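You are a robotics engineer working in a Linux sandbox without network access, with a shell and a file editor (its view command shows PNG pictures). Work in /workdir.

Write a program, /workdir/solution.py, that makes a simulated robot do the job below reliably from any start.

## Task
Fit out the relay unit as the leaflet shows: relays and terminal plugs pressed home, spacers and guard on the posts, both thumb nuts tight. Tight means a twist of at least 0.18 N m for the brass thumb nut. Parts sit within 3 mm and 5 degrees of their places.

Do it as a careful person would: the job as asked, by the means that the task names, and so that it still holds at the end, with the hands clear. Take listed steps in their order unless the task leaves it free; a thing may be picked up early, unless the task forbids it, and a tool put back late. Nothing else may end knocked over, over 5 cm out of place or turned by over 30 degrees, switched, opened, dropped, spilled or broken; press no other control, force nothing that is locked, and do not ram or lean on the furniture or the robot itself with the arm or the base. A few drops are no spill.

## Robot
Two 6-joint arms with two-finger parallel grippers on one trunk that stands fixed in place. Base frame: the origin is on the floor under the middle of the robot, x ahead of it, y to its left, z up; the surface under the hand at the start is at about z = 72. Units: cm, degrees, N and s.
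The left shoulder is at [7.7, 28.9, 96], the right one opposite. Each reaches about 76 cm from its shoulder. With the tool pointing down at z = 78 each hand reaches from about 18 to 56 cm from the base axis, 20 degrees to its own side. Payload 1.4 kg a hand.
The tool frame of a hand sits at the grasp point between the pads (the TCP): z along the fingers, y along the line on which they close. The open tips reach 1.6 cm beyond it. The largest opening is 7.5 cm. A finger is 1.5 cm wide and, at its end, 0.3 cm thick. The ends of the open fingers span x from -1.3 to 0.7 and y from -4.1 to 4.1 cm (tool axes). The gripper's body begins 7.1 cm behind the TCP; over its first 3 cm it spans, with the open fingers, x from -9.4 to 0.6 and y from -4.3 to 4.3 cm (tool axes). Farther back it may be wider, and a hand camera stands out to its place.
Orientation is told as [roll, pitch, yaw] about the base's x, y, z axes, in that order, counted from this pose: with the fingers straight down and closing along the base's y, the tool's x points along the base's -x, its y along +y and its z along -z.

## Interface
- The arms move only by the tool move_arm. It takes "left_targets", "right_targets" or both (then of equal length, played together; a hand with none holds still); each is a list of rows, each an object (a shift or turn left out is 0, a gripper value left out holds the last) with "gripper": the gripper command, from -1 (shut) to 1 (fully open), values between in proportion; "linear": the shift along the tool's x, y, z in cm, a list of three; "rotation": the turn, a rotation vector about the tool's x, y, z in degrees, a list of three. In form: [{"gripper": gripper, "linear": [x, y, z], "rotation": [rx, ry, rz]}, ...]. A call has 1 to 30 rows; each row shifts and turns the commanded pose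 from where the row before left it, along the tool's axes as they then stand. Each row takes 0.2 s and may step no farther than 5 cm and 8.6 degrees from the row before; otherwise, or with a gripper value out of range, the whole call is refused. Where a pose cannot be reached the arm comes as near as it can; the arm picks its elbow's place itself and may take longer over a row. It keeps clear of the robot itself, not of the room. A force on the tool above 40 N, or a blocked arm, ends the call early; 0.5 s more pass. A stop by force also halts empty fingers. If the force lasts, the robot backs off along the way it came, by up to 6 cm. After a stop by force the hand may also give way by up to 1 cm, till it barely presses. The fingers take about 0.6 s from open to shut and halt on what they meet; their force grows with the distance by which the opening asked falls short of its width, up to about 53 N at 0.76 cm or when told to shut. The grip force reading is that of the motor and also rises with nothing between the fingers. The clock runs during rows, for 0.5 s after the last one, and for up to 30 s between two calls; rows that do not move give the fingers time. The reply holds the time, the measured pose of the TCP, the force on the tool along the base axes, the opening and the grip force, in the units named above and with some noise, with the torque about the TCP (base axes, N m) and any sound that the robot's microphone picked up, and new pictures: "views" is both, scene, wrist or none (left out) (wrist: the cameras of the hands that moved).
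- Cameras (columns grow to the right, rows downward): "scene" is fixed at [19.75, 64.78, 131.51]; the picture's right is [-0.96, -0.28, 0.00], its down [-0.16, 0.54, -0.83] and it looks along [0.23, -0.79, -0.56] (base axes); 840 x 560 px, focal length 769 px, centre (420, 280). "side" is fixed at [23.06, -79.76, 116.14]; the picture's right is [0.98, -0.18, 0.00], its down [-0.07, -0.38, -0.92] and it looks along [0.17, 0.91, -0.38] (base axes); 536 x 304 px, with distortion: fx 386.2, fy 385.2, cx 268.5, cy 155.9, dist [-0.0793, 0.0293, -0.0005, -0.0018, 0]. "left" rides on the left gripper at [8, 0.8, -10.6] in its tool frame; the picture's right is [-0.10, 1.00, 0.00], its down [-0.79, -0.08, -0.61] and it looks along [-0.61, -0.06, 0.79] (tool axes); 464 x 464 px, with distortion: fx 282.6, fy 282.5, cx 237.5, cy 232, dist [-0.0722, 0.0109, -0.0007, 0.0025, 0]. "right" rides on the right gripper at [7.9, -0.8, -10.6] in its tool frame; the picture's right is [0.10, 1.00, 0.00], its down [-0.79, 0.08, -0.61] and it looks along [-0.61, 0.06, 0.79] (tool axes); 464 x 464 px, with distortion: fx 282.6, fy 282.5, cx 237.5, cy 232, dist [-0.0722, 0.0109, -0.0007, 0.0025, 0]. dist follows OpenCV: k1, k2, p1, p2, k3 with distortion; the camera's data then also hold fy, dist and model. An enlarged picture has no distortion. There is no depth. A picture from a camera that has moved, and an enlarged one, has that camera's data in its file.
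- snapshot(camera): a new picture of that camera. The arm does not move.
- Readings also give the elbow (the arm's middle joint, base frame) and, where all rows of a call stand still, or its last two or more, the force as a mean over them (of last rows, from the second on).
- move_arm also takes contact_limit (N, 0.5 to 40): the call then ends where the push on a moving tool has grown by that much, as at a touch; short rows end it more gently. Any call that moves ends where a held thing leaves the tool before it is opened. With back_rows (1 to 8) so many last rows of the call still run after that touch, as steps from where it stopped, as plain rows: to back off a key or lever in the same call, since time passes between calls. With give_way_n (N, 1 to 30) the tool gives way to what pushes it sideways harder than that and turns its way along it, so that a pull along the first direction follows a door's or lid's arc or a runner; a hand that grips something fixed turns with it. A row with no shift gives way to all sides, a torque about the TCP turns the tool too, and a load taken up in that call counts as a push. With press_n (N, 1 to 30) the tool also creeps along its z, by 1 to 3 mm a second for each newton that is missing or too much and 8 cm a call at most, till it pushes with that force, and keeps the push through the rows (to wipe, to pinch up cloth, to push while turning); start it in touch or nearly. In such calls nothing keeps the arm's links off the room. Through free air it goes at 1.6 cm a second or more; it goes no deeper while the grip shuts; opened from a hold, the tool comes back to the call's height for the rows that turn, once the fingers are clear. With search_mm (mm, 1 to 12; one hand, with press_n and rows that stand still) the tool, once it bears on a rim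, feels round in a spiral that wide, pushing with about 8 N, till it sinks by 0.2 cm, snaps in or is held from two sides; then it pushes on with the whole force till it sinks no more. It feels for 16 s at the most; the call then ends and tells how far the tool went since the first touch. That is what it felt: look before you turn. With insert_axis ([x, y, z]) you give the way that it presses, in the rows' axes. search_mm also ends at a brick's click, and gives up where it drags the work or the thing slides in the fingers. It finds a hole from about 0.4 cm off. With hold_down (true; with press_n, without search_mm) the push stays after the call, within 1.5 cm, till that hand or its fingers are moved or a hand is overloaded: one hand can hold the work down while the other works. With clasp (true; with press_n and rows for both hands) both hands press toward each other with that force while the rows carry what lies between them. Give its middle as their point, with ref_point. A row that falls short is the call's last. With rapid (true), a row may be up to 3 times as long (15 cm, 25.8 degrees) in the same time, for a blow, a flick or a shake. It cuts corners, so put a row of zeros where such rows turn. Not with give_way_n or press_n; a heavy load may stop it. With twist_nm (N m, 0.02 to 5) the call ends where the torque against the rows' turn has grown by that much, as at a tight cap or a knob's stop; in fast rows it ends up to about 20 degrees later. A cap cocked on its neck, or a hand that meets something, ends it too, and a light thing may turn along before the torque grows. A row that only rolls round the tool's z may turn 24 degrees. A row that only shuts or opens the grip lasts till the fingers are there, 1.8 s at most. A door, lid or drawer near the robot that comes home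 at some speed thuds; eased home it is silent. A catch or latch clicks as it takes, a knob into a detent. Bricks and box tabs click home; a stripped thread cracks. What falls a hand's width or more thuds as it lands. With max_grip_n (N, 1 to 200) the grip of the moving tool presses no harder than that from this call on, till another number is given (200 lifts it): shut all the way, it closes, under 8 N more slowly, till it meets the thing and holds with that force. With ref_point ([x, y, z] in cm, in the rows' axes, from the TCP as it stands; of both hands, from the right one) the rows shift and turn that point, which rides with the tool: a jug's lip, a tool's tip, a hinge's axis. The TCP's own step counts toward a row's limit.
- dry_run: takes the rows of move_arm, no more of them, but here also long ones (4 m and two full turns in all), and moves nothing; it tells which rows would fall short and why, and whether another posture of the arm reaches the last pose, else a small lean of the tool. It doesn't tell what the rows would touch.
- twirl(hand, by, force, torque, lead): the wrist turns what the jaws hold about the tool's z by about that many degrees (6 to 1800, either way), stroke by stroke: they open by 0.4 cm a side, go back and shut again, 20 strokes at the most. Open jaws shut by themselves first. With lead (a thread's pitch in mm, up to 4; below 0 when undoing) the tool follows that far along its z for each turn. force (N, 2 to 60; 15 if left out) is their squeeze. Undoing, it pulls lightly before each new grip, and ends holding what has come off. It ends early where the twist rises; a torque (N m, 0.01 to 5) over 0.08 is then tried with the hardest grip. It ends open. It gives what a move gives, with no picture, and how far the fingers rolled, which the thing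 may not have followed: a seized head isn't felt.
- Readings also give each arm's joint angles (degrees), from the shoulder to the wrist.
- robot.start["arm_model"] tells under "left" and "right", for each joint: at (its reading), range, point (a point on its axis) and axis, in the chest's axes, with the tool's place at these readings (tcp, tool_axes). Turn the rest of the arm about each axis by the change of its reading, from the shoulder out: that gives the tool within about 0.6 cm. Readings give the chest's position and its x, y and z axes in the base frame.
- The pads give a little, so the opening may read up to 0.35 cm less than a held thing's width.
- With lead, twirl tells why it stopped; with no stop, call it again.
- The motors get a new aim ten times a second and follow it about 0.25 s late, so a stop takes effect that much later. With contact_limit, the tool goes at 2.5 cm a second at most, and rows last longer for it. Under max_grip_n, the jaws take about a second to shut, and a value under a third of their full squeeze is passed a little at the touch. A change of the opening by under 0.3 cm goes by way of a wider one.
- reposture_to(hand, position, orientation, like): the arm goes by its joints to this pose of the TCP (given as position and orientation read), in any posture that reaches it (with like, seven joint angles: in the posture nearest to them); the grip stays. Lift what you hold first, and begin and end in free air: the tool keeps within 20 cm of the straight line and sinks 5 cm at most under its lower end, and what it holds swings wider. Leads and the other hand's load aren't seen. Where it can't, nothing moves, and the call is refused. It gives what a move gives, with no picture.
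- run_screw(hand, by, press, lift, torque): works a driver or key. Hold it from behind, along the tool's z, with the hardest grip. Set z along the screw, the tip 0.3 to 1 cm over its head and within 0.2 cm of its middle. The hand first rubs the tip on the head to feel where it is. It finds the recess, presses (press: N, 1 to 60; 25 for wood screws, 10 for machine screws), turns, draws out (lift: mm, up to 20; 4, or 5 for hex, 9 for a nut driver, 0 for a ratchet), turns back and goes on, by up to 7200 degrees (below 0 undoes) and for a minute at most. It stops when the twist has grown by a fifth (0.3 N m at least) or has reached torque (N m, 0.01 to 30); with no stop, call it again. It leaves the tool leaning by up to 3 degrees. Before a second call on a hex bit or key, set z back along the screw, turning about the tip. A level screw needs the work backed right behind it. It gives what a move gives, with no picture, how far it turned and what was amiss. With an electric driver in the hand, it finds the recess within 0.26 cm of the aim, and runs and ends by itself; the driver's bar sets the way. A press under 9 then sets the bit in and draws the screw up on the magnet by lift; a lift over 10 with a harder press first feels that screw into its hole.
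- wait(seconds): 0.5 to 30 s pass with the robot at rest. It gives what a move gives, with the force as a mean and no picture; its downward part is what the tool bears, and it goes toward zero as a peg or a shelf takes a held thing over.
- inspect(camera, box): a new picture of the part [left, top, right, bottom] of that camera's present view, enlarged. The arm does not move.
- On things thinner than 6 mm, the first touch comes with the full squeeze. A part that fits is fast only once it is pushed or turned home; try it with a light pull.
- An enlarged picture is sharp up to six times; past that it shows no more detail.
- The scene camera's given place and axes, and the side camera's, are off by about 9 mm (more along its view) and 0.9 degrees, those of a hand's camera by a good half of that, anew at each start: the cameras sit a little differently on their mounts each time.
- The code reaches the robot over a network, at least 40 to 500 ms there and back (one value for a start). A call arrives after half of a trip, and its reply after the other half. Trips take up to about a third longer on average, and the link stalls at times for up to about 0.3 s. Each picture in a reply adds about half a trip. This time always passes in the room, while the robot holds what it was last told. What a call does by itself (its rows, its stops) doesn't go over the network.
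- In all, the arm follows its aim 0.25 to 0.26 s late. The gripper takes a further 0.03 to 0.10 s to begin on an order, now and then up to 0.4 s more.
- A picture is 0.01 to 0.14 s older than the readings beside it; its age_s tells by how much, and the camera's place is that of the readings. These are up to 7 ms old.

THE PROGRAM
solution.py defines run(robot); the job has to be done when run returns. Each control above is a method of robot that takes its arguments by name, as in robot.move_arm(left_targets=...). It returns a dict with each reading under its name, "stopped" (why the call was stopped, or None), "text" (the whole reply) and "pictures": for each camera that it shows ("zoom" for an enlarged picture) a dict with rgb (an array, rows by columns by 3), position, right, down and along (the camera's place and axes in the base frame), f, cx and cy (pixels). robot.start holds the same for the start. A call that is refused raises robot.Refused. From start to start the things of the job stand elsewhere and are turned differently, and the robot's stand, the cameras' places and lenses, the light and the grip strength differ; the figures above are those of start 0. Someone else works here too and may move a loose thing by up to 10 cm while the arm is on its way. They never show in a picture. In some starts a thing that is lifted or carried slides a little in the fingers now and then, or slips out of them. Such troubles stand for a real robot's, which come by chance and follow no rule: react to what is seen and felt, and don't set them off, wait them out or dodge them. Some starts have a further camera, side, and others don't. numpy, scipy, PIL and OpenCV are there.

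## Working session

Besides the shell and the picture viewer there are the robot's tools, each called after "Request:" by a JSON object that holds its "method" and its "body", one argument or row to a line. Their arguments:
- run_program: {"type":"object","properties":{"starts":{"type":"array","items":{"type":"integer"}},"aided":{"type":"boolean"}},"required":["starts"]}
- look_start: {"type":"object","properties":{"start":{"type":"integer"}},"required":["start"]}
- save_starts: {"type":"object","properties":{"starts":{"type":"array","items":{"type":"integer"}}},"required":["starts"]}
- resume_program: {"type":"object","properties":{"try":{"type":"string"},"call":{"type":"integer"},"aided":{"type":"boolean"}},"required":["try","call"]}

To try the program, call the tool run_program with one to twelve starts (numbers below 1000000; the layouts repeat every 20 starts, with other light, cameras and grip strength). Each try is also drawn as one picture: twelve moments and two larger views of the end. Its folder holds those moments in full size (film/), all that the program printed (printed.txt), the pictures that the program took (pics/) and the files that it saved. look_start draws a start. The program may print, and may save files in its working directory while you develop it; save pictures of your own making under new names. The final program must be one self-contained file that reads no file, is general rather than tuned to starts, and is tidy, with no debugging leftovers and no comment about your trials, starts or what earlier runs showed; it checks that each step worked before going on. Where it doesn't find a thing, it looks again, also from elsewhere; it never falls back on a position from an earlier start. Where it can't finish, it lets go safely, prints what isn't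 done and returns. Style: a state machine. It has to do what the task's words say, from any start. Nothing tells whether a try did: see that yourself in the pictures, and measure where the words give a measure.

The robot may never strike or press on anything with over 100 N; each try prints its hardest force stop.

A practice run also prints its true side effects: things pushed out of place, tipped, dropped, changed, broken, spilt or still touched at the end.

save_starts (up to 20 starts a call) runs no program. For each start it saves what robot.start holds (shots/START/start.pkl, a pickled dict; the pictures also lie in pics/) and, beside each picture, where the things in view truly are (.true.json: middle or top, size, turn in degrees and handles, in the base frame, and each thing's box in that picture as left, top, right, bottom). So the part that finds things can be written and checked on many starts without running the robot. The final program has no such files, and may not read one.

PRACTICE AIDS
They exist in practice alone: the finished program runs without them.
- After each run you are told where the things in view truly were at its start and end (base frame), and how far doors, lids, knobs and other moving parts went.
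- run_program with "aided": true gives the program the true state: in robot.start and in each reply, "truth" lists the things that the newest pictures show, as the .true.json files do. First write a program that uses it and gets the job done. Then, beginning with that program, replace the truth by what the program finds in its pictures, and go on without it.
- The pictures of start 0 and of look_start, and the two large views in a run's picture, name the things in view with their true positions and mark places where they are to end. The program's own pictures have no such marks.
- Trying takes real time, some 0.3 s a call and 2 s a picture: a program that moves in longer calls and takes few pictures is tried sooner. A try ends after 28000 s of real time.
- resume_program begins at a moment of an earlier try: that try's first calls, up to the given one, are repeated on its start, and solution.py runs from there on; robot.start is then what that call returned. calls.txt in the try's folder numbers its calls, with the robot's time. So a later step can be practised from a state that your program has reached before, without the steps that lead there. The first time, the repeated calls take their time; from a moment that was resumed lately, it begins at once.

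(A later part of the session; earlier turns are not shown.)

```bash
cd /workdir; cat src/d_kin.py src/e_arm.py src/f_space.py
```

```text
# ---------------------------------------------------------------- kinematics

class Kinematics:
    """Closed-form kinematics in the joints azimuth, shoulder, elbow, wrist pitch, wrist yaw and roll."""

    MASSES = (1.5, 1.0, 0.45, 0.4, 0.7)

    def __init__(self, start, side):
        model = start['arm_model'][side]
        real = [0, 1, 3, 4, 5, 6]
        chest = np.array(start['chest position'])
        points, axes = np.array(model['point'])[real] + chest, unit(np.array(model['axis'])[real])
        tool = pose(Rotation.from_matrix(np.array(model['tool_axes']).T).as_matrix(), model['tcp'] + chest)
        wrist = points[5] + axes[5] * ((points[4] - points[5]) @ axes[5])
        self.base = np.r_[points[0, :2], points[1, 2]]
        self.offset = norm(points[1] - self.base)
        self.links = norm(np.diff([points[1], points[2], points[3], wrist], axis=0))
        self.wrist = apply(inverse(tool), wrist)
        signs = np.array([axes[0, 2], -1, 1, 1, 1, 1])
        limits = (np.array(model['range'])[real] - np.array(model['at'])[real, None]) * signs[:, None]
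        limits = np.sort(limits, axis=1) + self.joints(tool)[:, None]
        limits[2, 0] = 0
        limits[4:] = np.outer(np.ptp(limits[4:], axis=1) / 2, (-1, 1))
        self.low, self.high = limits.T

    def joints(self, T):
        """Joint angles for tool poses; the elbow angle is negative where a pose is too far."""
        upper, fore, hand = self.links
        R = T[..., :3, :3]
        wrist = T[..., :3, 3] + R @ self.wrist - self.base
        azimuth = np.arctan2(wrist[..., 1], wrist[..., 0])
        c, s = np.cos(azimuth)[..., None], np.sin(azimuth)[..., None]
        out, across, up = c * R[..., 0, :] + s * R[..., 1, :], c * R[..., 1, :] - s * R[..., 0, :], R[..., 2, :]
        pitch = np.arctan2(out[..., 2], -up[..., 2])
        ahead = np.cos(pitch)[..., None] * out + np.sin(pitch)[..., None] * up
        r = norm(wrist[..., :2]) - self.offset - hand * np.sin(pitch)
        h = wrist[..., 2] + hand * np.cos(pitch)
        cosine = (r * r + h * h - upper ** 2 - fore ** 2) / (2 * upper * fore)
        elbow = np.where(cosine < 1, np.arccos(np.clip(cosine, -1, 1)), 1 - cosine)
        shoulder = np.arctan2(h, r) + np.arctan2(fore * np.sin(elbow), upper + fore * np.cos(elbow))
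        return np.stack([azimuth, shoulder, elbow, shoulder - elbow - pitch, np.arcsin(np.clip(across[..., 2], -1, 1)),
                         np.arctan2(ahead[..., 1], -ahead[..., 0])], -1) / RAD

    def chain(self, q):
        """The tool pose, and a point and the axis of each joint."""
        azimuth, shoulder, elbow, wrist, yaw, roll = np.moveaxis(np.asarray(q) * RAD, -1, 0)[..., None]
        out, across = np.cos(azimuth) * EX + np.sin(azimuth) * EY, np.cos(azimuth) * EY - np.sin(azimuth) * EX
        pitch = shoulder - elbow - wrist
        along, ahead = np.sin(pitch) * out - np.cos(pitch) * EZ, np.cos(pitch) * out + np.sin(pitch) * EZ
        p1 = self.base + self.offset * out
        p2 = p1 + self.links[0] * (np.cos(shoulder) * out + np.sin(shoulder) * EZ)
        p3 = p2 + self.links[1] * (np.cos(shoulder - elbow) * out + np.sin(shoulder - elbow) * EZ)
        p4 = p3 + self.links[2] * along
        z, side = np.cos(yaw) * along + np.sin(yaw) * across, np.cos(yaw) * across - np.sin(yaw) * along
        R = np.stack([np.sin(roll) * side - np.cos(roll) * ahead, np.cos(roll) * side + np.sin(roll) * ahead, z], -1)
        points = np.stack([self.base + 0 * out, p1, p2, p3, p4, p4], -2)
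        axes = np.stack([EZ + 0 * out, -across, across, across, ahead, z], -2)
        return pose(R, p4 - R @ self.wrist), points, axes

    def tool(self, q):
        return self.chain(q)[0]

    def jacobian(self, q):
        """Shift and turn of the tool, in base axes, for a degree of each joint."""
        T, points, axes = self.chain(q)
        return np.r_[np.cross(axes, T[:3, 3] - points).T * RAD, axes.T]

    def load(self, q):
        """Torque of the arm's own weight on each joint (N m)."""
        T, points, axes = self.chain(q)
        hand = T[..., :3, 3] + T[..., :3, :3] @ (-3, 0, -9)
        ends = np.concatenate([points[..., 1:, :], hand[..., None, :]], -2)
        centres = (ends[..., :-1, :] + ends[..., 1:, :]) / 2
        centres[..., -1, :] = hand
        borne = np.triu(np.ones((6, 6)))[:, 1:] * self.MASSES
        lever = borne @ centres - borne.sum(1)[:, None] * points
        return (np.cross(lever, -0.0981 * EZ) * axes).sum(-1)

    def room(self, q):
        """How far the nearest joint is from its limit."""
        return np.minimum(q - self.low, self.high - q).min(-1)


class Calibration:
    """Where the tool and its camera truly are in the work frame, learnt from sightings of the unit.

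    The parameters are joint offsets, the joints' sag under load, the pose of the arm's base and that of the hand.
    """

    USUAL = np.r_[-0.1, 0.7, 0, 0, 0.4, 0.2, 0, 0.066, 0.196, 0.5, 0, 0, 0, 0, -0.68, -0.26, -0.97, 0, 0, 0, -0.3, -0.45, 0, 0]
    SIGMA = np.r_[0.4, 0.25, 0.3, 2, 2, 2.5, 0.01, 0.02, 0.04, 0.25, 0.5, 0.01, 4, 4, 0.3, 0.3, 0.25, 0.5, 0.4, 0.4, 0.7, [0.5] * 3]

    def __init__(self, kinematics, mount):
        self.kinematics, self.mount = kinematics, mount
        self.origin = np.array([48.0, -3.0, 73.96])
        self.sigma = self.SIGMA.copy()
        self.x, self.covariance = self.USUAL, np.diag(self.sigma ** 2)
        self.sightings = []

    def frame(self, x):
        base = self.kinematics.base
        return pose(p=base - self.origin) @ twist(x[12:18]) @ pose(p=-base)

    def bend(self, q, x):
        return x[:6] + x[6:12] * self.kinematics.load(q)

    def hand(self, x):
        return self.mount @ twist(x[18:]) @ inverse(self.mount)

    def tool(self, q, x=None):
        x = self.x if x is None else x
        return self.frame(x) @ self.kinematics.tool(q + self.bend(q, x)) @ self.hand(x)

    def camera(self, q, x=None):
        return self.tool(q, x) @ self.mount

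    def joints(self, T):
        """The joint readings at which the tool is at T."""
        q = self.kinematics.joints(inverse(self.frame(self.x)) @ T @ inverse(self.hand(self.x)))
        return q - self.bend(q - self.bend(q, self.x), self.x)

    def slopes(self, q):
        """How the unit seems to shift and turn with each parameter."""
        camera = self.camera(q)
        return np.stack([untwist(camera @ inverse(self.camera(q, self.x + step))) / 1e-3
                         for step in np.eye(24) * 1e-3], -1)

    def slack(self, q):
        """Covariance of what the parameters cannot explain."""
        twists = spread(np.eye(4), self.tool(q)[:3, 3], np.eye(3), [0.07] * 3, [0.15] * 3)
        return twists @ twists.T

    def doubt(self, q):
        """Twists by which the unit may seem to be off in a picture taken at q."""
        J = self.slopes(q)
        return np.linalg.cholesky(J @ self.covariance @ J.T + self.slack(q))

    def add(self, q, camera, information):
        noise = np.linalg.inv(3 * information + 1e-3 * np.eye(6)) + self.slack(q)
        self.sightings.append((q, camera, np.linalg.inv(np.linalg.cholesky(noise))))
        self.solve()

    def solve(self):
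        q, cameras, whiten = map(np.array, zip(*self.sightings))
        for k in range(3):
            miss = (whiten @ untwist(self.camera(q) @ inverse(cameras))[..., None])[..., 0]
            trust = 1 / (1 + (miss ** 2).sum(1) / 20) if k else np.ones(len(q))
            J = whiten @ self.slopes(q)
            self.covariance = np.linalg.inv(np.einsum('n,nij,nik', trust, J, J) + np.diag(self.sigma ** -2))
            pull = np.einsum('n,nij,ni', trust, J, miss) + (self.USUAL - self.x) / self.sigma ** 2
            self.x = self.x + self.covariance @ pull

    def fix_mount(self, mount):
        self.mount, self.sigma[18:] = mount, (0.07, 0.08, 0.12, 0.15, 0.1, 0.2)
        self.solve()


# ---------------------------------------------------------------------- arms

class Setback(Exception):
    """A step did not work out; the job goes on from a fresh look at the part, or from a survey of the table."""

    def __init__(self, what, survey=False):
        super().__init__(what)
        self.survey = survey


class Arm:
    """One arm with its gripper and camera. Poses are true poses in the work frame."""

    FRICTION = np.array([0.12, 0.3, 0.08, 0.08, 0.15, 0.12])
    OPEN = 7.5

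    def __init__(self, robot, side):
        self.robot, self.side, self.sign = robot, side, 1 if side == 'left' else -1
        self.kinematics = Kinematics(robot.start, side)
        self.note(robot.start)
        self.goal, self.lead = self.q, np.zeros(6)
        picture = robot.start['pictures'][side]
        axes = Rotation.from_matrix(np.array([picture['right'], picture['down'], picture['along']]).T)
        mount = inverse(self.kinematics.tool(self.q)) @ pose(axes.as_matrix(), picture['position'])
        self.calibration = Calibration(self.kinematics, mount)
        self.lens = View(picture, np.eye(4), None)
        self.grey = np.median(log_colour(picture['rgb'][400:460, 150:310]), axis=(0, 1))

    def note(self, reply):
        self.reply = reply
        R = Rotation.from_euler('xyz', reply[self.side + '_orientation'], degrees=True).as_matrix()
        self.q = self.kinematics.joints(pose(R @ POINTING_DOWN, reply[self.side + '_position']))
        self.width = reply[self.side + '_gripper_width']

    @property
    def tool(self):
        return self.calibration.tool(self.q)

    def reach(self, T):
        """Degrees to spare on the joint that is nearest to its limit at these poses."""
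        return self.kinematics.room(self.calibration.joints(T) - (0, 0, 12, 0, 0, 0))

    def send(self, rows, **options):
        self.heard = ''
        for first in range(0, len(rows), 30):
            self.note(self.robot.move_arm(**{self.side + '_targets': rows[first:first + 30]}, **options))
            self.heard += ' '.join(line for line in self.reply['text'].splitlines() if line.startswith('heard'))
            if self.reply['stopped'] or 'out of reach' in self.reply['text']:
                self.goal, self.lead = self.q, np.zeros(6)
                return False
        return True

    def follow(self, path, opening=None, trust=0.5, **options):
        """Goes through joint readings, a row each, aiming ahead of every joint by its friction.

        That share of the miss which is trusted to last is made up for in the next move.
        """
        aim, rows = self.kinematics.tool(self.goal + self.lead), []
        for q in path:
            step, self.goal = q - self.goal, q
            self.lead = self.lead + np.minimum(1, abs(step) / 0.15) * (np.sign(step) * self.FRICTION - self.lead)
            move = untwist(inverse(aim) @ self.kinematics.tool(q + self.lead))
            aim = aim @ twist(move)
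            rows.append({'linear': move[:3].tolist(), 'rotation': move[3:].tolist()})
        if opening is not None:
            rows[0]['gripper'] = self.grip_command(opening)
        arrived = self.send(rows, **options)
        self.goal = self.goal + trust * (self.q - self.goal)
        return arrived

    def joint_way(self, start, end, pace=2.6):
        """Joint readings, a row apart, straight through joint space."""
        poses = self.kinematics.tool(np.linspace(start, end, 21))
        distance, angle = gap(poses[:-1], poses[1:])
        count = int(20 * max(distance.max() / pace, angle.max() / 7)) + 1
        return np.linspace(start, end, count + 1)[1:]

    def move(self, T, pace=1.0, **options):
        """Goes straight to a pose, easing into it."""
        start = self.calibration.tool(self.goal)
        distance, angle = gap(start, T)
        count = int(max(distance / pace, angle / 5)) + 3
        share = np.interp(np.arange(1, count + 1), (0, count - 2, count - 1, count), (0, count - 2, count - 1.45, count - 1.25))
        path = start @ twist(np.outer(share / share[-1], untwist(inverse(start) @ T)))
        return self.follow(self.calibration.joints(path), **options)

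    def relax(self):
        """Takes the aim back to where the hand is, so that it presses on nothing."""
        self.follow(self.joint_way(self.goal, self.q, 0.7), trust=0)

    def grip_command(self, opening):
        return float(np.clip(2 * opening / self.OPEN - 1, -1, 1))

    def grip(self, opening, **options):
        self.send([{'gripper': self.grip_command(opening)}], **options)

    def look(self, point=None, radius=None):
        """A picture of the camera's whole view, or of the ball with this radius round a point."""
        camera, size = self.calibration.camera(self.q), self.lens.size
        box = [0, 0, *size]
        if point is not None:
            X = apply(inverse(camera), point)
            half = int(np.clip(self.lens.f * radius * norm(X) / max(X[2], 1) ** 2, size.min() / 12, size.min() / 2))
            u = self.lens.project(X) - self.lens.c
            u = self.lens.c + u / (1 + 0.065 * (u @ u) / self.lens.f ** 2)
            u = np.clip(u, half, size - half).astype(int)
            box = [*(u - half), *(u + half)]
        picture = self.robot.inspect(camera=self.side, box=[int(edge) for edge in box])['pictures']['zoom']
        view = View(picture, camera, self.grey)
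        view.obstruct(finger_shape(self.width), self.tool)
        return view

    def find_mount(self, views):
        """Measures the camera's place on the hand from the outline of the open fingers."""
        mean = np.minimum([view.rgb for view in views], 2 * np.exp(self.grey)).mean(0).astype(np.uint8)
        view = View({'rgb': mean, 'f': views[0].f, 'cx': views[0].c[0] + 0.5, 'cy': views[0].c[1] + 0.5},
                    self.calibration.mount, self.grey)
        fingers = finger_shape(self.width)
        fingers.solids = []
        twists = spread(np.eye(4), view.T[:3, 3], view.T[:3, :3], (0.4, 0.4, 0.8), [0.5] * 3)
        starts = twist(np.random.default_rng(0).normal(size=(24, 6)) @ twists.T)
        fit = max((Fit(fingers, [view], start, np.eye(4), twists, (20, 12, 7, 4, 3)) for start in starts),
                  key=lambda fit: fit.support)
        if fit.support > 0.7:
            self.calibration.fix_mount(inverse(fit.T) @ view.T)
        return fit.support > 0.7


# ---------------------------------------------------------------- free space

def hand_balls():
    """Balls that fill the hand, as centres in the tool frame, radii, and the side each moves to as it opens."""
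    levels = np.array([1.55, 1.15, 0.7, 0.2, -0.4, -1.1, -2.0, -3.0, -4.1, -5.2, -6.5])
    backs = np.interp(-levels, (-1.6, 3.5, 4.6, 5.2), (-0.55, -5.3, -7.0, -9.5))
    outers = np.interp(-levels, (-1.6, 1.1, 4.5, 5.3), (0.27, 0.76, 2.15, 2.4))
    balls = []
    for z, back, outer in zip(levels, backs, outers):
        spacing = np.interp(-z, (-1.6, 1.0, 5.0), (0.4, 0.6, 1.3))
        for x in np.linspace(back, 0.58, int((0.58 - back) / spacing) + 2):
            for y in np.linspace(0, outer, int(outer / spacing + 1.4)) if z < 0.5 else (outer - 0.05,):
                balls += [(x, side * y, z, np.interp(-z, (-1.0, 2.0, 5.0), (0.03, 0.15, 0.45)), side) for side in (-1, 1)]
    balls += [(x, y, -7.3, 1.0, 0) for x in np.linspace(-9, 0, 6) for y in np.linspace(-4, 4, 6)]
    balls += [(x, y, -12.4, 1.6 if x > 7 else 0.8, 0) for x in (2, 4, 6, 8.2) for y in (-1.2, 1.2)]
    balls += [(x, y, z, 1.0, 0) for x, y, _ in circle(-4.4, 0, 0, 3, 8) for z in (-11, -15)]
    balls = np.array(balls)
    return balls[:, :3], balls[:, 3], balls[:, 4]


HAND_CENTRES, HAND_RADII, HAND_SIDES = hand_balls()


def hand_points(opening):
    return HAND_CENTRES + np.outer(HAND_SIDES, EY) * opening / 2


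def box_corners(x0, x1, y0, y1, z0, z1):
    return np.r_[rectangle(x0, x1, y0, y1, z0), rectangle(x0, x1, y0, y1, z1)]


class Space:
    """Distances to whatever stands on the table, and to the leaflet."""

    CELL = 0.15
    LOW = np.array([-27.0, -39.0, TABLE_Z])
    SIZE = np.array([320, 480, 84])

    def __init__(self, solids, leaflet):
        self.from_work = inverse(leaflet)
        levels = np.zeros(self.SIZE[:2], np.uint8)
        for corners in sorted(solids, key=lambda corners: corners[:, 2].max()):
            cells = (corners - self.LOW) / self.CELL
            outline = cv2.convexHull(np.round(cells[:, 1::-1] * 16).astype(np.int32))
            cv2.fillConvexPoly(levels, outline, round(max(cells[:, 2].max(), 0)), shift=4)
        self.heights = levels * self.CELL + TABLE_Z
        self.squares = np.full(np.roll(self.SIZE, 1), 255, np.uint8)
        done = 0
        for top in np.unique(levels):
            flat = cv2.distanceTransform((levels < top).astype(np.uint8), cv2.DIST_L2, 5)
            flat = np.minimum(np.maximum(flat - 0.3, 0) ** 2, 255).astype(np.uint8)
            for z in range(done, min(int(top) + 16, self.SIZE[2])):
                cv2.min(self.squares[z], cv2.add(flat, max(z - int(top), 0) ** 2), self.squares[z])
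            done = int(top) + 1

    def cells(self, points):
        return np.moveaxis(np.clip((points - self.LOW) / self.CELL + 0.5, 0, self.SIZE - 1).astype(int), -1, 0)

    def ground(self, points):
        x, y, _ = self.cells(points)
        return self.heights[x, y]

    def from_leaflet(self, points):
        x, y, z = np.moveaxis(apply(self.from_work, points), -1, 0)
        run, _, rise = unit(LEAFLET_TOP)
        return np.maximum(np.maximum(run * z - rise * x, abs(y) - LEAFLET_WIDTH / 2), z - LEAFLET_TOP[2]) - 0.4

    def distance(self, points):
        x, y, z = self.cells(points)
        squares = self.squares[z, x, y]
        return np.minimum(np.where(squares == 255, 9, np.sqrt(squares.astype(np.float32)) * self.CELL),
                          self.from_leaflet(points))

    def clearance(self, arm, tools, opening, every=1):
        """The least gap between the hand and anything else, for each tool pose."""
        points = apply(tools, hand_points(opening)[::every])
        trunk = np.maximum(points[..., 0] + arm.calibration.origin[0] - 18.5, abs(points[..., 1]) - 45)
        _, joints, axes = arm.kinematics.chain(arm.calibration.joints(tools))
        motor = joints[..., 4, :] + 7 * axes[..., 4, :] - arm.calibration.origin
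        return np.minimum((np.minimum(self.distance(points), trunk) - HAND_RADII[::every]).min(-1),
                          self.from_leaflet(motor) - 3.5)
```

```bash
cd /workdir; cat src/g0_kinds.py src/g1_bench.py src/g2_finder.py
```

```text
# ------------------------------------------------------------ kinds of parts

PINCH = np.array([-0.2, 0.0, 0.9])


class Kind:
    """A kind of part: its looks, its seats on the unit, the ways to hold it and the ways it can lie.

    A part is let down onto its seat; it first meets the unit when it is still `entry` above it,
    and without being turned it comes to rest `stop` above it.
    """

    def __init__(self, name, shape, colour, seats, entry, axes, heights, rests, symmetries=(np.eye(3),)):
        self.name, self.shape, self.colour, self.entry = name, shape, colour, entry
        self.seats = [shift(*seat) for seat in seats]
        self.snaps, self.round = entry < 1, len(symmetries) > 2
        self.stop = THREAD if name == 'nut' else 0.0
        self.symmetries = self.turned(np.array(symmetries))
        self.hull = shape.corners[ConvexHull(shape.corners).vertices]
        self.rests = pose(np.array(rests))
        self.rests[:, :2, 3] = -(self.rests[:, :2, :3] @ shape.centre)
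        self.rests[:, 2, 3] = -apply(self.rests, self.hull)[..., 2].min(1)
        self.grasps, self.widths, self.grasp_costs = self.list_grasps(axes, heights)

    def turned(self, R):
        """Turns of the part about its centre, in its own frame."""
        return pose(R, self.shape.centre - R @ self.shape.centre)

    def lying(self, step):
        """The ways to lie on level ground at the origin, at yaws that many degrees apart."""
        return np.concatenate([turn(EZ, yaw) @ self.rests for yaw in range(0, 360, step)])

    def gap(self, A, B):
        """Distance and angle between two poses of the part, but for what symmetry makes the same."""
        centre = self.shape.centre
        if self.round:
            angle = angle_between(A[:3, 2], (B @ self.symmetries)[:, :3, 2]).min()
        else:
            angle = gap(A, B @ self.symmetries)[1].min()
        return norm(apply(A, centre) - apply(B, centre)), angle

    def list_grasps(self, axes, heights):
        """Tool poses in the part's frame that close along one of the axes, from all directions round it."""
        grasps, widths, costs = [], [], []
        for axis in axes:
            along = rotation(np.outer(np.arange(0, 360, 10), axis)) @ (EX if abs(axis[2]) > 0.5 else EZ)
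            R = np.stack([np.cross(axis, along), axis + 0 * along, along], -1)
            for rank, height in enumerate(heights):
                centre = self.shape.centre if abs(axis[2]) > 0.5 else EZ * height
                for back in (0, 0.3, 0.6):
                    grasps.append(pose(R, centre - R @ (PINCH + EZ * back)))
                    widths += [np.ptp(self.hull @ axis)] * len(R)
                    costs += [0.15 * rank + 2 * back ** 2] * len(R)
        return np.concatenate(grasps), np.array(widths), np.array(costs)


class Part:
    """One part: where it was last seen, and its seat in the unit's frame once it is fitted."""

    def __init__(self, kind, T):
        self.kind, self.T, self.seat = kind, T, None
        self.rough, self.fast, self.troubles = True, False, 0

    @property
    def centre(self):
        return apply(self.T, self.kind.shape.centre)

    @property
    def corners(self):
        return apply(self.T, self.kind.hull)

    def outline(self, margin):
        return self.corners + margin * unit(self.corners - self.centre)


def list_kinds():
    """The kinds in the order in which the leaflet fits them."""
    over = rotation(EX * 180)
    faces = [np.eye(3), rotation(EY * 90), over, rotation(EY * -90), rotation(EX * 90), rotation(EX * -90)]
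    flat, radial = [EX, -EX, EY, -EY], list(rotation(np.outer(np.arange(0, 360, 30), EZ)) @ EY)
    any_yaw = rotation(np.outer(np.arange(0, 360, 15), EZ))

    def on_posts(z):
        return [(POST_X, y, z) for y in POST_YS], POST_Z - z

    sockets = [(SOCKET_X, y, SOCKET_Z) for y in SOCKET_YS]
    kinds = [Kind('relay', relay_shape(), 'yellow', sockets, 0.7, flat, (2.5, 2.0), faces)]
    kinds += [Kind(colour + ' plug', plug_shape(colour), colour, [(HEADER_X, y, 0)], HEADER_Z, flat + [EZ, -EZ], (1.2,), faces)
              for colour, (y, _) in HEADERS.items()]
    return kinds + [
        Kind('spacer', spacer_shape(), 'pale', *on_posts(0), radial, (3.9, 1.0), faces[:2], np.r_[any_yaw, any_yaw @ over]),
        Kind('guard', guard_shape(), 'metal', [(POST_X, 0, SPACER_HEIGHT)], POST_Z - SPACER_HEIGHT, flat[:2], (-0.1,),
             faces[:1], any_yaw[::12]),
        Kind('nut', nut_shape(), 'brass', *on_posts(SPACER_HEIGHT + GUARD_THICKNESS), radial, (0.95,), faces[:3], any_yaw)]


# ----------------------------------------------------------------- the bench

class Bench:
    """The arms and what is known of the things on the table."""

    POSTS = [box_corners(POST_X - 0.3, POST_X + 0.3, y - 0.3, y + 0.3, 0, POST_Z) for y in POST_YS]
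    PEGS = [box_corners(0.7, 1.3, y - 0.3, y + 0.3, BOARD_Z, 1.5) for y in (11.45, 16.45)]
    GUARD_RESTS = [box_corners(-14.8, -7.8, y - 0.45, y + 0.45, BOARD_Z, 0.15) for y in (-13.5, -20.5)]

    def __init__(self, robot):
        self.robot = robot
        self.arms = [Arm(robot, 'right'), Arm(robot, 'left')]
        self.kinds = list_kinds()
        self.fixture, self.unit, self.panel = unit_shape(board=True), unit_shape(), leaflet_shape()
        self.place, self.leaflet = np.eye(4), shift(7, -3, TABLE_Z)
        self.parts = []
        self.active, self.ready = None, False

    def space(self, without=None):
        solids = [box_corners(*BOARD, TABLE_Z, BOARD_Z)] + self.PEGS + self.GUARD_RESTS
        solids += [apply(self.place, corners) for corners in [corners for corners, _ in self.unit.solids] + self.POSTS]
        return Space(solids + [part.outline(0.5 * part.rough) for part in self.parts if part is not without], self.leaflet)

    def obstruct(self, view, without=None, unit_too=True):
        """Marks in a picture what the known things hide."""
        view.obstruct(self.panel, self.leaflet)
        if unit_too:
            view.obstruct(self.unit, self.place)
        for part in self.parts:
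            if part is not without:
                view.obstruct(part.kind.shape, part.T)
        return view

    def move_unit(self, place):
        """Notes that the unit has slid on the board, with all that is fitted to it."""
        self.place = pose(p=place[:3, 3] * (1, 1, 0)) @ turn(EZ, rotation_vector(place)[2])
        for part in self.parts:
            if part.seat is not None:
                part.T = self.place @ part.seat

    # -- moving about

    def park(self, arm):
        rest = arm.kinematics.joints(tool_pose((27, 43 * arm.sign, 100), -arm.sign * 5))
        if abs(arm.q - rest).max() > 3:
            self.travel(arm, arm.calibration.tool(rest), arm.OPEN)
        if self.active is arm:
            self.active = None

    def back_off(self):
        """Loosens the working hand's grip and lifts it straight up."""
        arm = self.active
        if arm:
            arm.relax()
            arm.grip(arm.width + 0.9)
            poses = pose(p=np.outer(np.arange(0, 8, 0.5), EZ)) @ arm.tool
            merit = np.minimum(self.space().clearance(arm, poses, arm.OPEN), 2.5) + np.minimum(arm.reach(poses), 0)
            arm.move(poses[merit.argmax()])

    def use(self, arm):
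        """Only one arm is over the table at a time."""
        if self.active not in (arm, None):
            self.park(self.active)
        self.active = arm

    def travel(self, arm, goal, opening=None, load=None, space=None):
        """Takes the tool to a pose in free air, over everything on the way. A load is given as points in the tool frame."""
        space = space or self.space()
        start, end = arm.goal, arm.calibration.joints(goal)
        best = None
        for lift in (0, 3, 6, 10, 15, 22):
            raised = [np.clip(q + np.array([0, lift, 0, lift, 0, 0]), arm.kinematics.low, arm.kinematics.high - 2)
                      for q in (start, end)]
            stops = [start] + raised * (lift > 0) + [end]
            path = np.concatenate([arm.joint_way(a, b, 1.0) for a, b in zip(stops, stops[1:])])
            tools = arm.calibration.tool(path)
            room = space.clearance(arm, tools, max(arm.width, opening or 0))
            if load is not None:
                room = np.minimum(room, space.distance(apply(tools, load)).min(-1))
            away = np.minimum(*(norm(tools[:, :3, 3] - T[:3, 3]) for T in (arm.tool, goal)))
            margin = (room - np.minimum(0.1 + 0.25 * away, 2.0)).min()
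            if best is None or margin > best[0] + 0.05:
                best = margin, stops
            if margin > 0:
                break
        path = np.concatenate([arm.joint_way(a, b) for a, b in zip(best[1], best[1][1:])])
        path = np.r_[path[:-1], np.linspace(np.r_[[start], path][-2], end, 4)[1:]]
        if not arm.follow(path, opening, 0.8):
            raise Setback('the %s arm was held up on its way' % arm.side)

    def viewpoint(self, arm, point, distance, yaw=None, lean=0.0, space=None):
        """A reachable tool pose that has the point in the clear part of the picture, and how far it is off the wish."""
        space = space or self.space()
        outward = point + arm.calibration.origin - arm.kinematics.base
        bearing = np.arctan2(outward[1], outward[0]) / RAD
        wished = bearing / 2 if yaw is None else yaw
        yaws, leans, far = (a.ravel() for a in np.meshgrid(bearing + np.arange(-105, 106, 15.0), np.arange(-20, 46, 5.0),
                                                           distance * np.array([1, 0.85, 1.2])))
        tools = pose(rotation(np.outer(yaws, EZ)) @ rotation(np.outer(leans, -EY)) @ POINTING_DOWN)
        sight = apply(arm.calibration.mount, np.outer(far, unit((0, -0.27, 1))))
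        tools[:, :3, 3] = point - (tools[:, :3, :3] @ sight[..., None])[..., 0]
        cost = abs((yaws - wished + 180) % 360 - 180) / 30 + abs(leans - lean) / 10 + abs(far / distance - 1) * 6
        order = np.argsort(cost)
        order = order[arm.reach(tools[order]) > 4][:150]
        if len(order):
            order = order[space.clearance(arm, tools[order], arm.OPEN, 3) > 1.8]
        return (tools[order[0]], cost[order[0]]) if len(order) else (None, np.inf)

    # -- finding the unit

    def sight_unit(self, arm, view, start=None):
        """Fits the unit in a picture and improves the arm's calibration with it."""
        twists = arm.calibration.doubt(arm.q)
        if start is None:
            fit = refit(self.fixture, [view], np.eye(4), twists)
        else:
            fit = Fit(self.fixture, [view], start, np.eye(4), twists, (12, 8, 5, 3, 2.5))
        if fit.support < 0.45 or fit.match < 0.4 or fit.seen < 60:
            return None
        view.T = inverse(fit.T) @ view.T
        arm.calibration.add(arm.q, view.T, fit.information)
        return fit

    def search_unit(self, arm, view):
        """Finds the unit in a picture without knowing where it stands."""
        grid = pose(p=[(x, y, 0) for x in np.arange(-15, 16, 1.5) for y in np.arange(-18, 19, 1.5)])
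        starts = grid[np.argsort(-colour_match(self.fixture, [view], grid, 500)[0])[:4]]
        twists = [spread(T, view.T[:3, 3], np.eye(3), (1.5, 1.5, 1.0), (2.5, 2.5, 3)) for T in starts]
        poses, merits = anneal(self.fixture, [view], starts, twists, 9, 90, 600)
        return self.sight_unit(arm, view, poses[merits.argmax()])

    def calibrate(self, arm):
        """Looks at the unit from above and from close by. Returns the pictures from above."""
        self.use(arm)
        for x, y, z, yaw in ((39, 10, 95, -15), (34, 0, 98, -20), (42, 20, 92, -45), (34, 20, 98, 0)):
            arm.follow(arm.joint_way(arm.goal, arm.kinematics.joints(tool_pose((x, y * arm.sign, z), yaw * arm.sign))), arm.OPEN)
            view = arm.look()
            if self.search_unit(arm, view):
                break
        else:
            raise Setback('the unit is not seen')
        views = [view]
        for x, y, distance, yaw, lean in ((-11, 6, 32, -20, -5), (-9, 17, 32, 0, -5), (3, 15, 30, -10, 5), (0, 0, 22, -60, 10),
                                          (0, 0, 19, 0, 30), (0, 0, 22, 30, 20)):
            tool, _ = self.viewpoint(arm, np.array([x, y * arm.sign, 0.0]), distance, yaw * arm.sign, lean)
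            if tool is not None:
                self.travel(arm, tool)
                views.append(arm.look())
                self.sight_unit(arm, views[-1])
        if not arm.find_mount(views):
            raise Setback('the fingers are not seen')
        return views

    def find_unit(self, views):
        """Checks that the unit stands where it did, and looks for it all over the board where it does not."""
        def fit_at(T):
            fits = [refit(self.unit, [view], T, np.diag([0.5, 0.5, 0.2, 0.4, 0.4, 3]))
                    for view in views if view.shows(apply(inverse(view.T), T[:3, 3]), 60)[1]]
            return max(fits, key=lambda fit: fit.support, default=None)

        fit = fit_at(self.place)
        if fit is None or fit.support < 0.5:
            grid = pose(p=[(x, y, 0) for x in np.arange(-14, 8, 1.5) for y in np.arange(-14, 15, 1.5)])
            grid = np.concatenate([grid @ turn(EZ, yaw) for yaw in range(-60, 61, 10)])
            fit = fit_at(grid[colour_match(self.unit, views, grid, 150)[0].argmax()])
        say('  find unit', fit and (untwist(fit.T), fit.support))
        if fit and fit.support > 0.5 and (np.array(gap(fit.T, self.place)) > (0.6, 2)).any():
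            self.move_unit(fit.T)

    def find_leaflet(self, views):
        grid = pose(p=[(x, y, TABLE_Z) for x in np.arange(7, 15, 0.7) for y in np.arange(-12, 6, 0.7)])
        grid = np.concatenate([grid @ turn(EZ, yaw) for yaw in (-3, -1, 1, 3)])
        explained, covered = colour_match(self.panel, views, grid)
        start = grid[(explained / (covered + 0.1 * covered.mean())).argmax()]
        fit = Fit(self.panel, views, start, start, np.diag([0.6, 0.6, 0.02, 0.1, 0.3, 2.5]), (9, 6, 4, 3))
        if fit.support > 0.4:
            self.leaflet = fit.T
        say('leaflet', untwist(fit.T), 'sup %.2f match %.2f' % (fit.support, fit.match))
        return fit.support > 0.4


# ------------------------------------------------------------- finding parts

class Finder:
    """Finds the loose parts in pictures from above, and tells from close by how one of them lies."""

    CELL = 0.3
    ORDER = ('metal', 'yellow', 'orange', 'green', 'blue', 'brass', 'pale')
    CUBE = Rotation.create_group('O').as_matrix()

    def __init__(self, bench):
        self.bench = bench
        self.mistakes = []

    def peaks(self, kind, views, space):
        """Places on the ground over which the pictures agree on the kind's colour."""
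        x0, x1, y0, y1 = TABLE
        x1 = min(x1, self.bench.leaflet[0, 3] + 9)
        grid = np.stack(np.meshgrid(np.arange(x0, x1, self.CELL), np.arange(y0, y1, self.CELL), 0.0), -1)[:, :, 0]
        grid[..., 2] = space.ground(grid)
        points = grid + EZ * (1.5 if kind.name in ('relay', 'guard') else 0.8)
        total = count = 0.0
        for view in views:
            u, seen = view.shows(apply(inverse(view.T), points), 1)
            u = (u * 0.5).astype(int)
            total, count = total + seen * np.maximum(view.mask(kind.colour)[u[..., 1], u[..., 0]], 0), count + seen
        blur = 2.0 if kind.name == 'guard' else 0.35
        evidence = cv2.GaussianBlur((total / (count + 0.5)).astype(np.float32), (0, 0), blur / self.CELL)
        top = (evidence == cv2.dilate(evidence, np.ones((9, 9)))) & (evidence > 0.15)
        return grid[top][np.argsort(-evidence[top])]

    def guess(self, kind, views, ground, count, tilt):
        """The pose near a place on the ground whose colours match best."""
        shape = kind.shape
        starts = np.concatenate([pose(p=ground + (x, y, 0)) @ kind.lying(30) for x in (-0.9, 0, 0.9) for y in (-0.9, 0, 0.9)])
        if kind.name == 'guard':
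            starts = np.concatenate([shift(z=BOARD_Z + z - ground[2]) @ starts for z in (0, 1.2)])
        merits = colour_match(shape, views, starts, 150)[0].reshape(-1, len(kind.lying(30)))
        starts = starts.reshape(*merits.shape, 4, 4)[merits.argmax(0), np.arange(merits.shape[1])]
        starts = starts[np.argsort(-merits.max(0))[:count]]
        loose = max(0.5, shape.radius / 4)
        twists = [spread(T, apply(T, shape.centre), np.eye(3), (loose, loose, 0.25), (tilt, tilt, 15)) for T in starts]
        poses, merits = anneal(shape, views, starts, twists, 7, 50, 200)
        return poses[merits.argmax()]

    def spot(self, kind, views, ground):
        """The likeliest part near a place."""
        centre = ground + EZ
        views = [view for view in views if view.shows(apply(inverse(view.T), centre))[1]] or views
        views = sorted(views, key=lambda view: angle_between(view.T[:3, 3] - centre, EZ))[:7]
        return Part(kind, self.guess(kind, views, ground, 6, 6))

    def merit(self, part, views):
        """How well the pictures bear a part out; little where they hardly show its place."""
        shape = part.kind.shape
        nudges = np.array([(x, y, 0) for x in (-0.3, 0, 0.3) for y in (-0.3, 0, 0.3)])
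        matches = np.array([colour_match(shape, [view], pose(p=nudges @ view.T[:3, :3].T) @ part.T, 400) for view in views])
        explained, covered = matches[:, 0].max(1).sum(), matches[:, 1].mean(1).sum()
        mistaken = sum(other.kind is part.kind and norm(other.centre - part.centre) < 1.5 for other in self.mistakes)
        return explained / (covered + shape.spot_area.sum() / 4 / 35 ** 2) - 0.25 * mistaken

    def list_parts(self, views):
        """Replaces what is known of the loose parts by what these pictures show."""
        bench = self.bench
        known = [part for part in bench.parts if part.seat is None]
        bench.parts = [part for part in bench.parts if part.seat is not None]
        space = bench.space()
        for view in views:
            bench.obstruct(view).keep_to_table()
        for kind in sorted(bench.kinds, key=lambda kind: self.ORDER.index(kind.colour)):
            missing = len(kind.seats) - sum(part.kind is kind for part in bench.parts)
            found = [self.spot(kind, views, place) for place in self.peaks(kind, views, space)[:missing * 3 + 2 * bool(missing)]]
            for _ in range(min(missing, len(found))):
                merits = [self.merit(part, views) for part in found]
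                say('spots', kind.name, ' '.join('%.2f %s' % (merit, part.centre.round(1)) for merit, part in zip(merits, found)))
                if max(merits) < 0.03:
                    break
                part = found.pop(np.argmax(merits))
                part = next((old for old in known if old.kind is kind and not old.rough and old not in bench.parts
                             and norm(old.centre - part.centre) < 1), part)
                bench.parts.append(part)
                for view in views:
                    view.blank(part.outline(0.5))

    def leads(self, kind, views):
        """Places on the unit where a part that has dropped may lie."""
        bench, covers = self.bench, [view.cover.copy() for view in views]
        fitted = [part for part in bench.parts if part.seat is not None]
        space = bench.space()
        for view in views:
            view.obstruct(bench.panel, bench.leaflet)
            view.obstruct(bench.unit, bench.place)
            for part in fitted:
                view.obstruct(part.kind.shape, part.T)
        places = [place for place in self.peaks(kind, views, space) if (abs(apply(inverse(bench.place), place)[:2]) < (8, 11)).all()]
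        found = [self.spot(kind, views, place) for place in places[:10]]
        found = [part for part in found if all(norm(part.centre - other.centre) > 1.2 for other in fitted)]
        ranked = sorted(((self.merit(part, views), part) for part in found), key=lambda pair: -pair[0])
        say('leads', kind.name, ' '.join('%.2f %s' % (merit, part.centre.round(1)) for merit, part in ranked))
        for view, cover in zip(views, covers):
            view.cover = cover
        return [part for merit, part in ranked[:3] if merit > 0.05]

    def survey(self, round_number=0):
        """Looks over the whole table with both arms, from other angles in each round."""
        bench, views = self.bench, []
        turned = (0, 35, -35)[round_number % 3]
        for arm in sorted(bench.arms, key=lambda arm: arm is not bench.active):
            bench.use(arm)
            space = bench.space()
            for x, y, yaw, lean in ((-13, 4, -30, -5), (-12, 19, 10, -5), (1, 15, 0, 0), (10, 22, -40, 5), (4, 4, -20, 0)):
                point = np.array([x, y * arm.sign - 3, -1.0])
                tool, _ = bench.viewpoint(arm, point, 30, (yaw + turned) * arm.sign, lean, space)
                if tool is not None:
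                    bench.travel(arm, tool, arm.OPEN, space=space)
                    views.append(arm.look())
        return views

    def fuse(self, shape, views, T):
        """Fits a pose in each picture alone, since the cameras are not placed exactly, and averages the fits."""
        centre = apply(T, shape.centre)
        twists = spread(T, centre, np.eye(3), [0.2] * 3, [4] * 3)
        slack = spread(T, centre, np.eye(3), [0.08] * 3, [0.4] * 3)
        fits = [refit(shape, [view], T, twists, 5, 50) for view in views]
        weights = [np.linalg.inv(np.linalg.inv(fit.information + 1e-4 * np.eye(6)) + slack @ slack.T) * fit.support ** 2
                   for fit in fits]
        pull = sum(W @ untwist(inverse(T) @ fit.T) for W, fit in zip(weights, fits))
        T = T @ twist(np.linalg.solve(sum(weights) + np.linalg.inv(twists @ twists.T), pull))
        seen = sum(fit.seen for fit in fits) + 1e-9
        return T, sum(fit.support * fit.seen for fit in fits) / seen, sum(fit.explained for fit in fits)

    def identify(self, part, views, space):
        """How a part lies: its pose, how well that fits, and by how much it beats the poses that look alike."""
        kind, shape = part.kind, part.kind.shape
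        T = self.guess(kind, views, np.r_[part.centre[:2], space.ground(part.centre)], 14, 12)
        starts = []
        for other in [part.T, *(T @ kind.turned(self.CUBE))]:
            if len(starts) < 2 or all(kind.gap(other, start)[1] > 30 for start in starts[1:]):
                starts.append(other)
        twists = [spread(T, apply(T, shape.centre), np.eye(3), [0.3] * 3, [8] * 3) for T in starts]
        poses, merits = anneal(shape, views, starts, twists, 7, 50, 300)
        order = np.argsort(-merits)[:8]
        fits = [self.fuse(shape, views, T) for T in poses[order[merits[order] >= merits.max() - 0.3 * abs(merits.max())]]]
        covered = max(colour_match(shape, views, poses[order[0]])[1], 1e-9)
        ranked = sorted(((support + explained / covered, support, T) for T, support, explained in fits), key=lambda f: -f[0])
        merit, support, T = ranked[0]
        rival = max([other for other, _, pose_ in ranked if kind.gap(T, pose_)[1] > 40], default=0.0)
        return T, support, merit - support, merit - rival

    def settle(self, kind, T, space):
        """Levels a pose that is all but lying on level ground."""
        centre = apply(T, kind.shape.centre)
        if kind.round and angle_between(T[:3, 2], EZ * T[2, 2]) > 6:
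            T = T @ turn(EZ, np.arctan2(-T[2, 1], -T[2, 0]) / RAD)
        for rest in kind.rests:
            up = T[:3, :3] @ rest[2, :3]
            level = pose(p=centre) @ pose(swing(up, EZ)) @ pose(p=-centre) @ T
            ground = space.ground(centre)
            ground = min((TABLE_Z, BOARD_Z), key=lambda z: abs(z - ground))
            height = apply(level, kind.hull)[:, 2].min() - ground
            if angle_between(up, EZ) < 5 and abs(height) < 0.3:
                return shift(z=-height) @ level
        return T

    def examine(self, part):
        """Looks at a part from several sides till its pose is clear. Tells whether it is there."""
        bench, kind = self.bench, part.kind
        space, ground = bench.space(), bench.space(part)
        side = part.centre[1] + bench.arms[0].calibration.origin[1]
        arm = bench.active if bench.active and side * bench.active.sign > -6 else bench.arms[int(side > 0)]
        bench.use(arm)
        outward = part.centre + arm.calibration.origin - arm.kinematics.base
        bearing = np.arctan2(outward[1], outward[0]) / RAD
        views, found = [], False
        for yaw, lean in ((-40, 15), (40, 15), (100, 25), (-100, 25), (0, -15)):
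            tool, _ = bench.viewpoint(arm, part.centre, 18 + 1.2 * kind.shape.radius, bearing + yaw * arm.sign, lean, space)
            if tool is None:
                continue
            bench.travel(arm, tool, arm.OPEN, space=space)
            views.append(bench.obstruct(arm.look(part.centre, kind.shape.radius + 1.6), part))
            if len(views) > 1:
                T, support, match, lead = self.identify(part, views, ground)
                found = support > 0.45 and match > 0.35
                say('examine', kind.name, [v.n for v in views], untwist(T), 'sup %.2f match %.2f lead %.2f' % (support, match, lead))
                if found:
                    part.T, part.rough = self.settle(kind, T, ground), False
                if (found and lead > 0.1) or (not found and (match < 0.2 or len(views) > 2)):
                    break
        if not found:
            self.mistakes.append(part)
        return found
```

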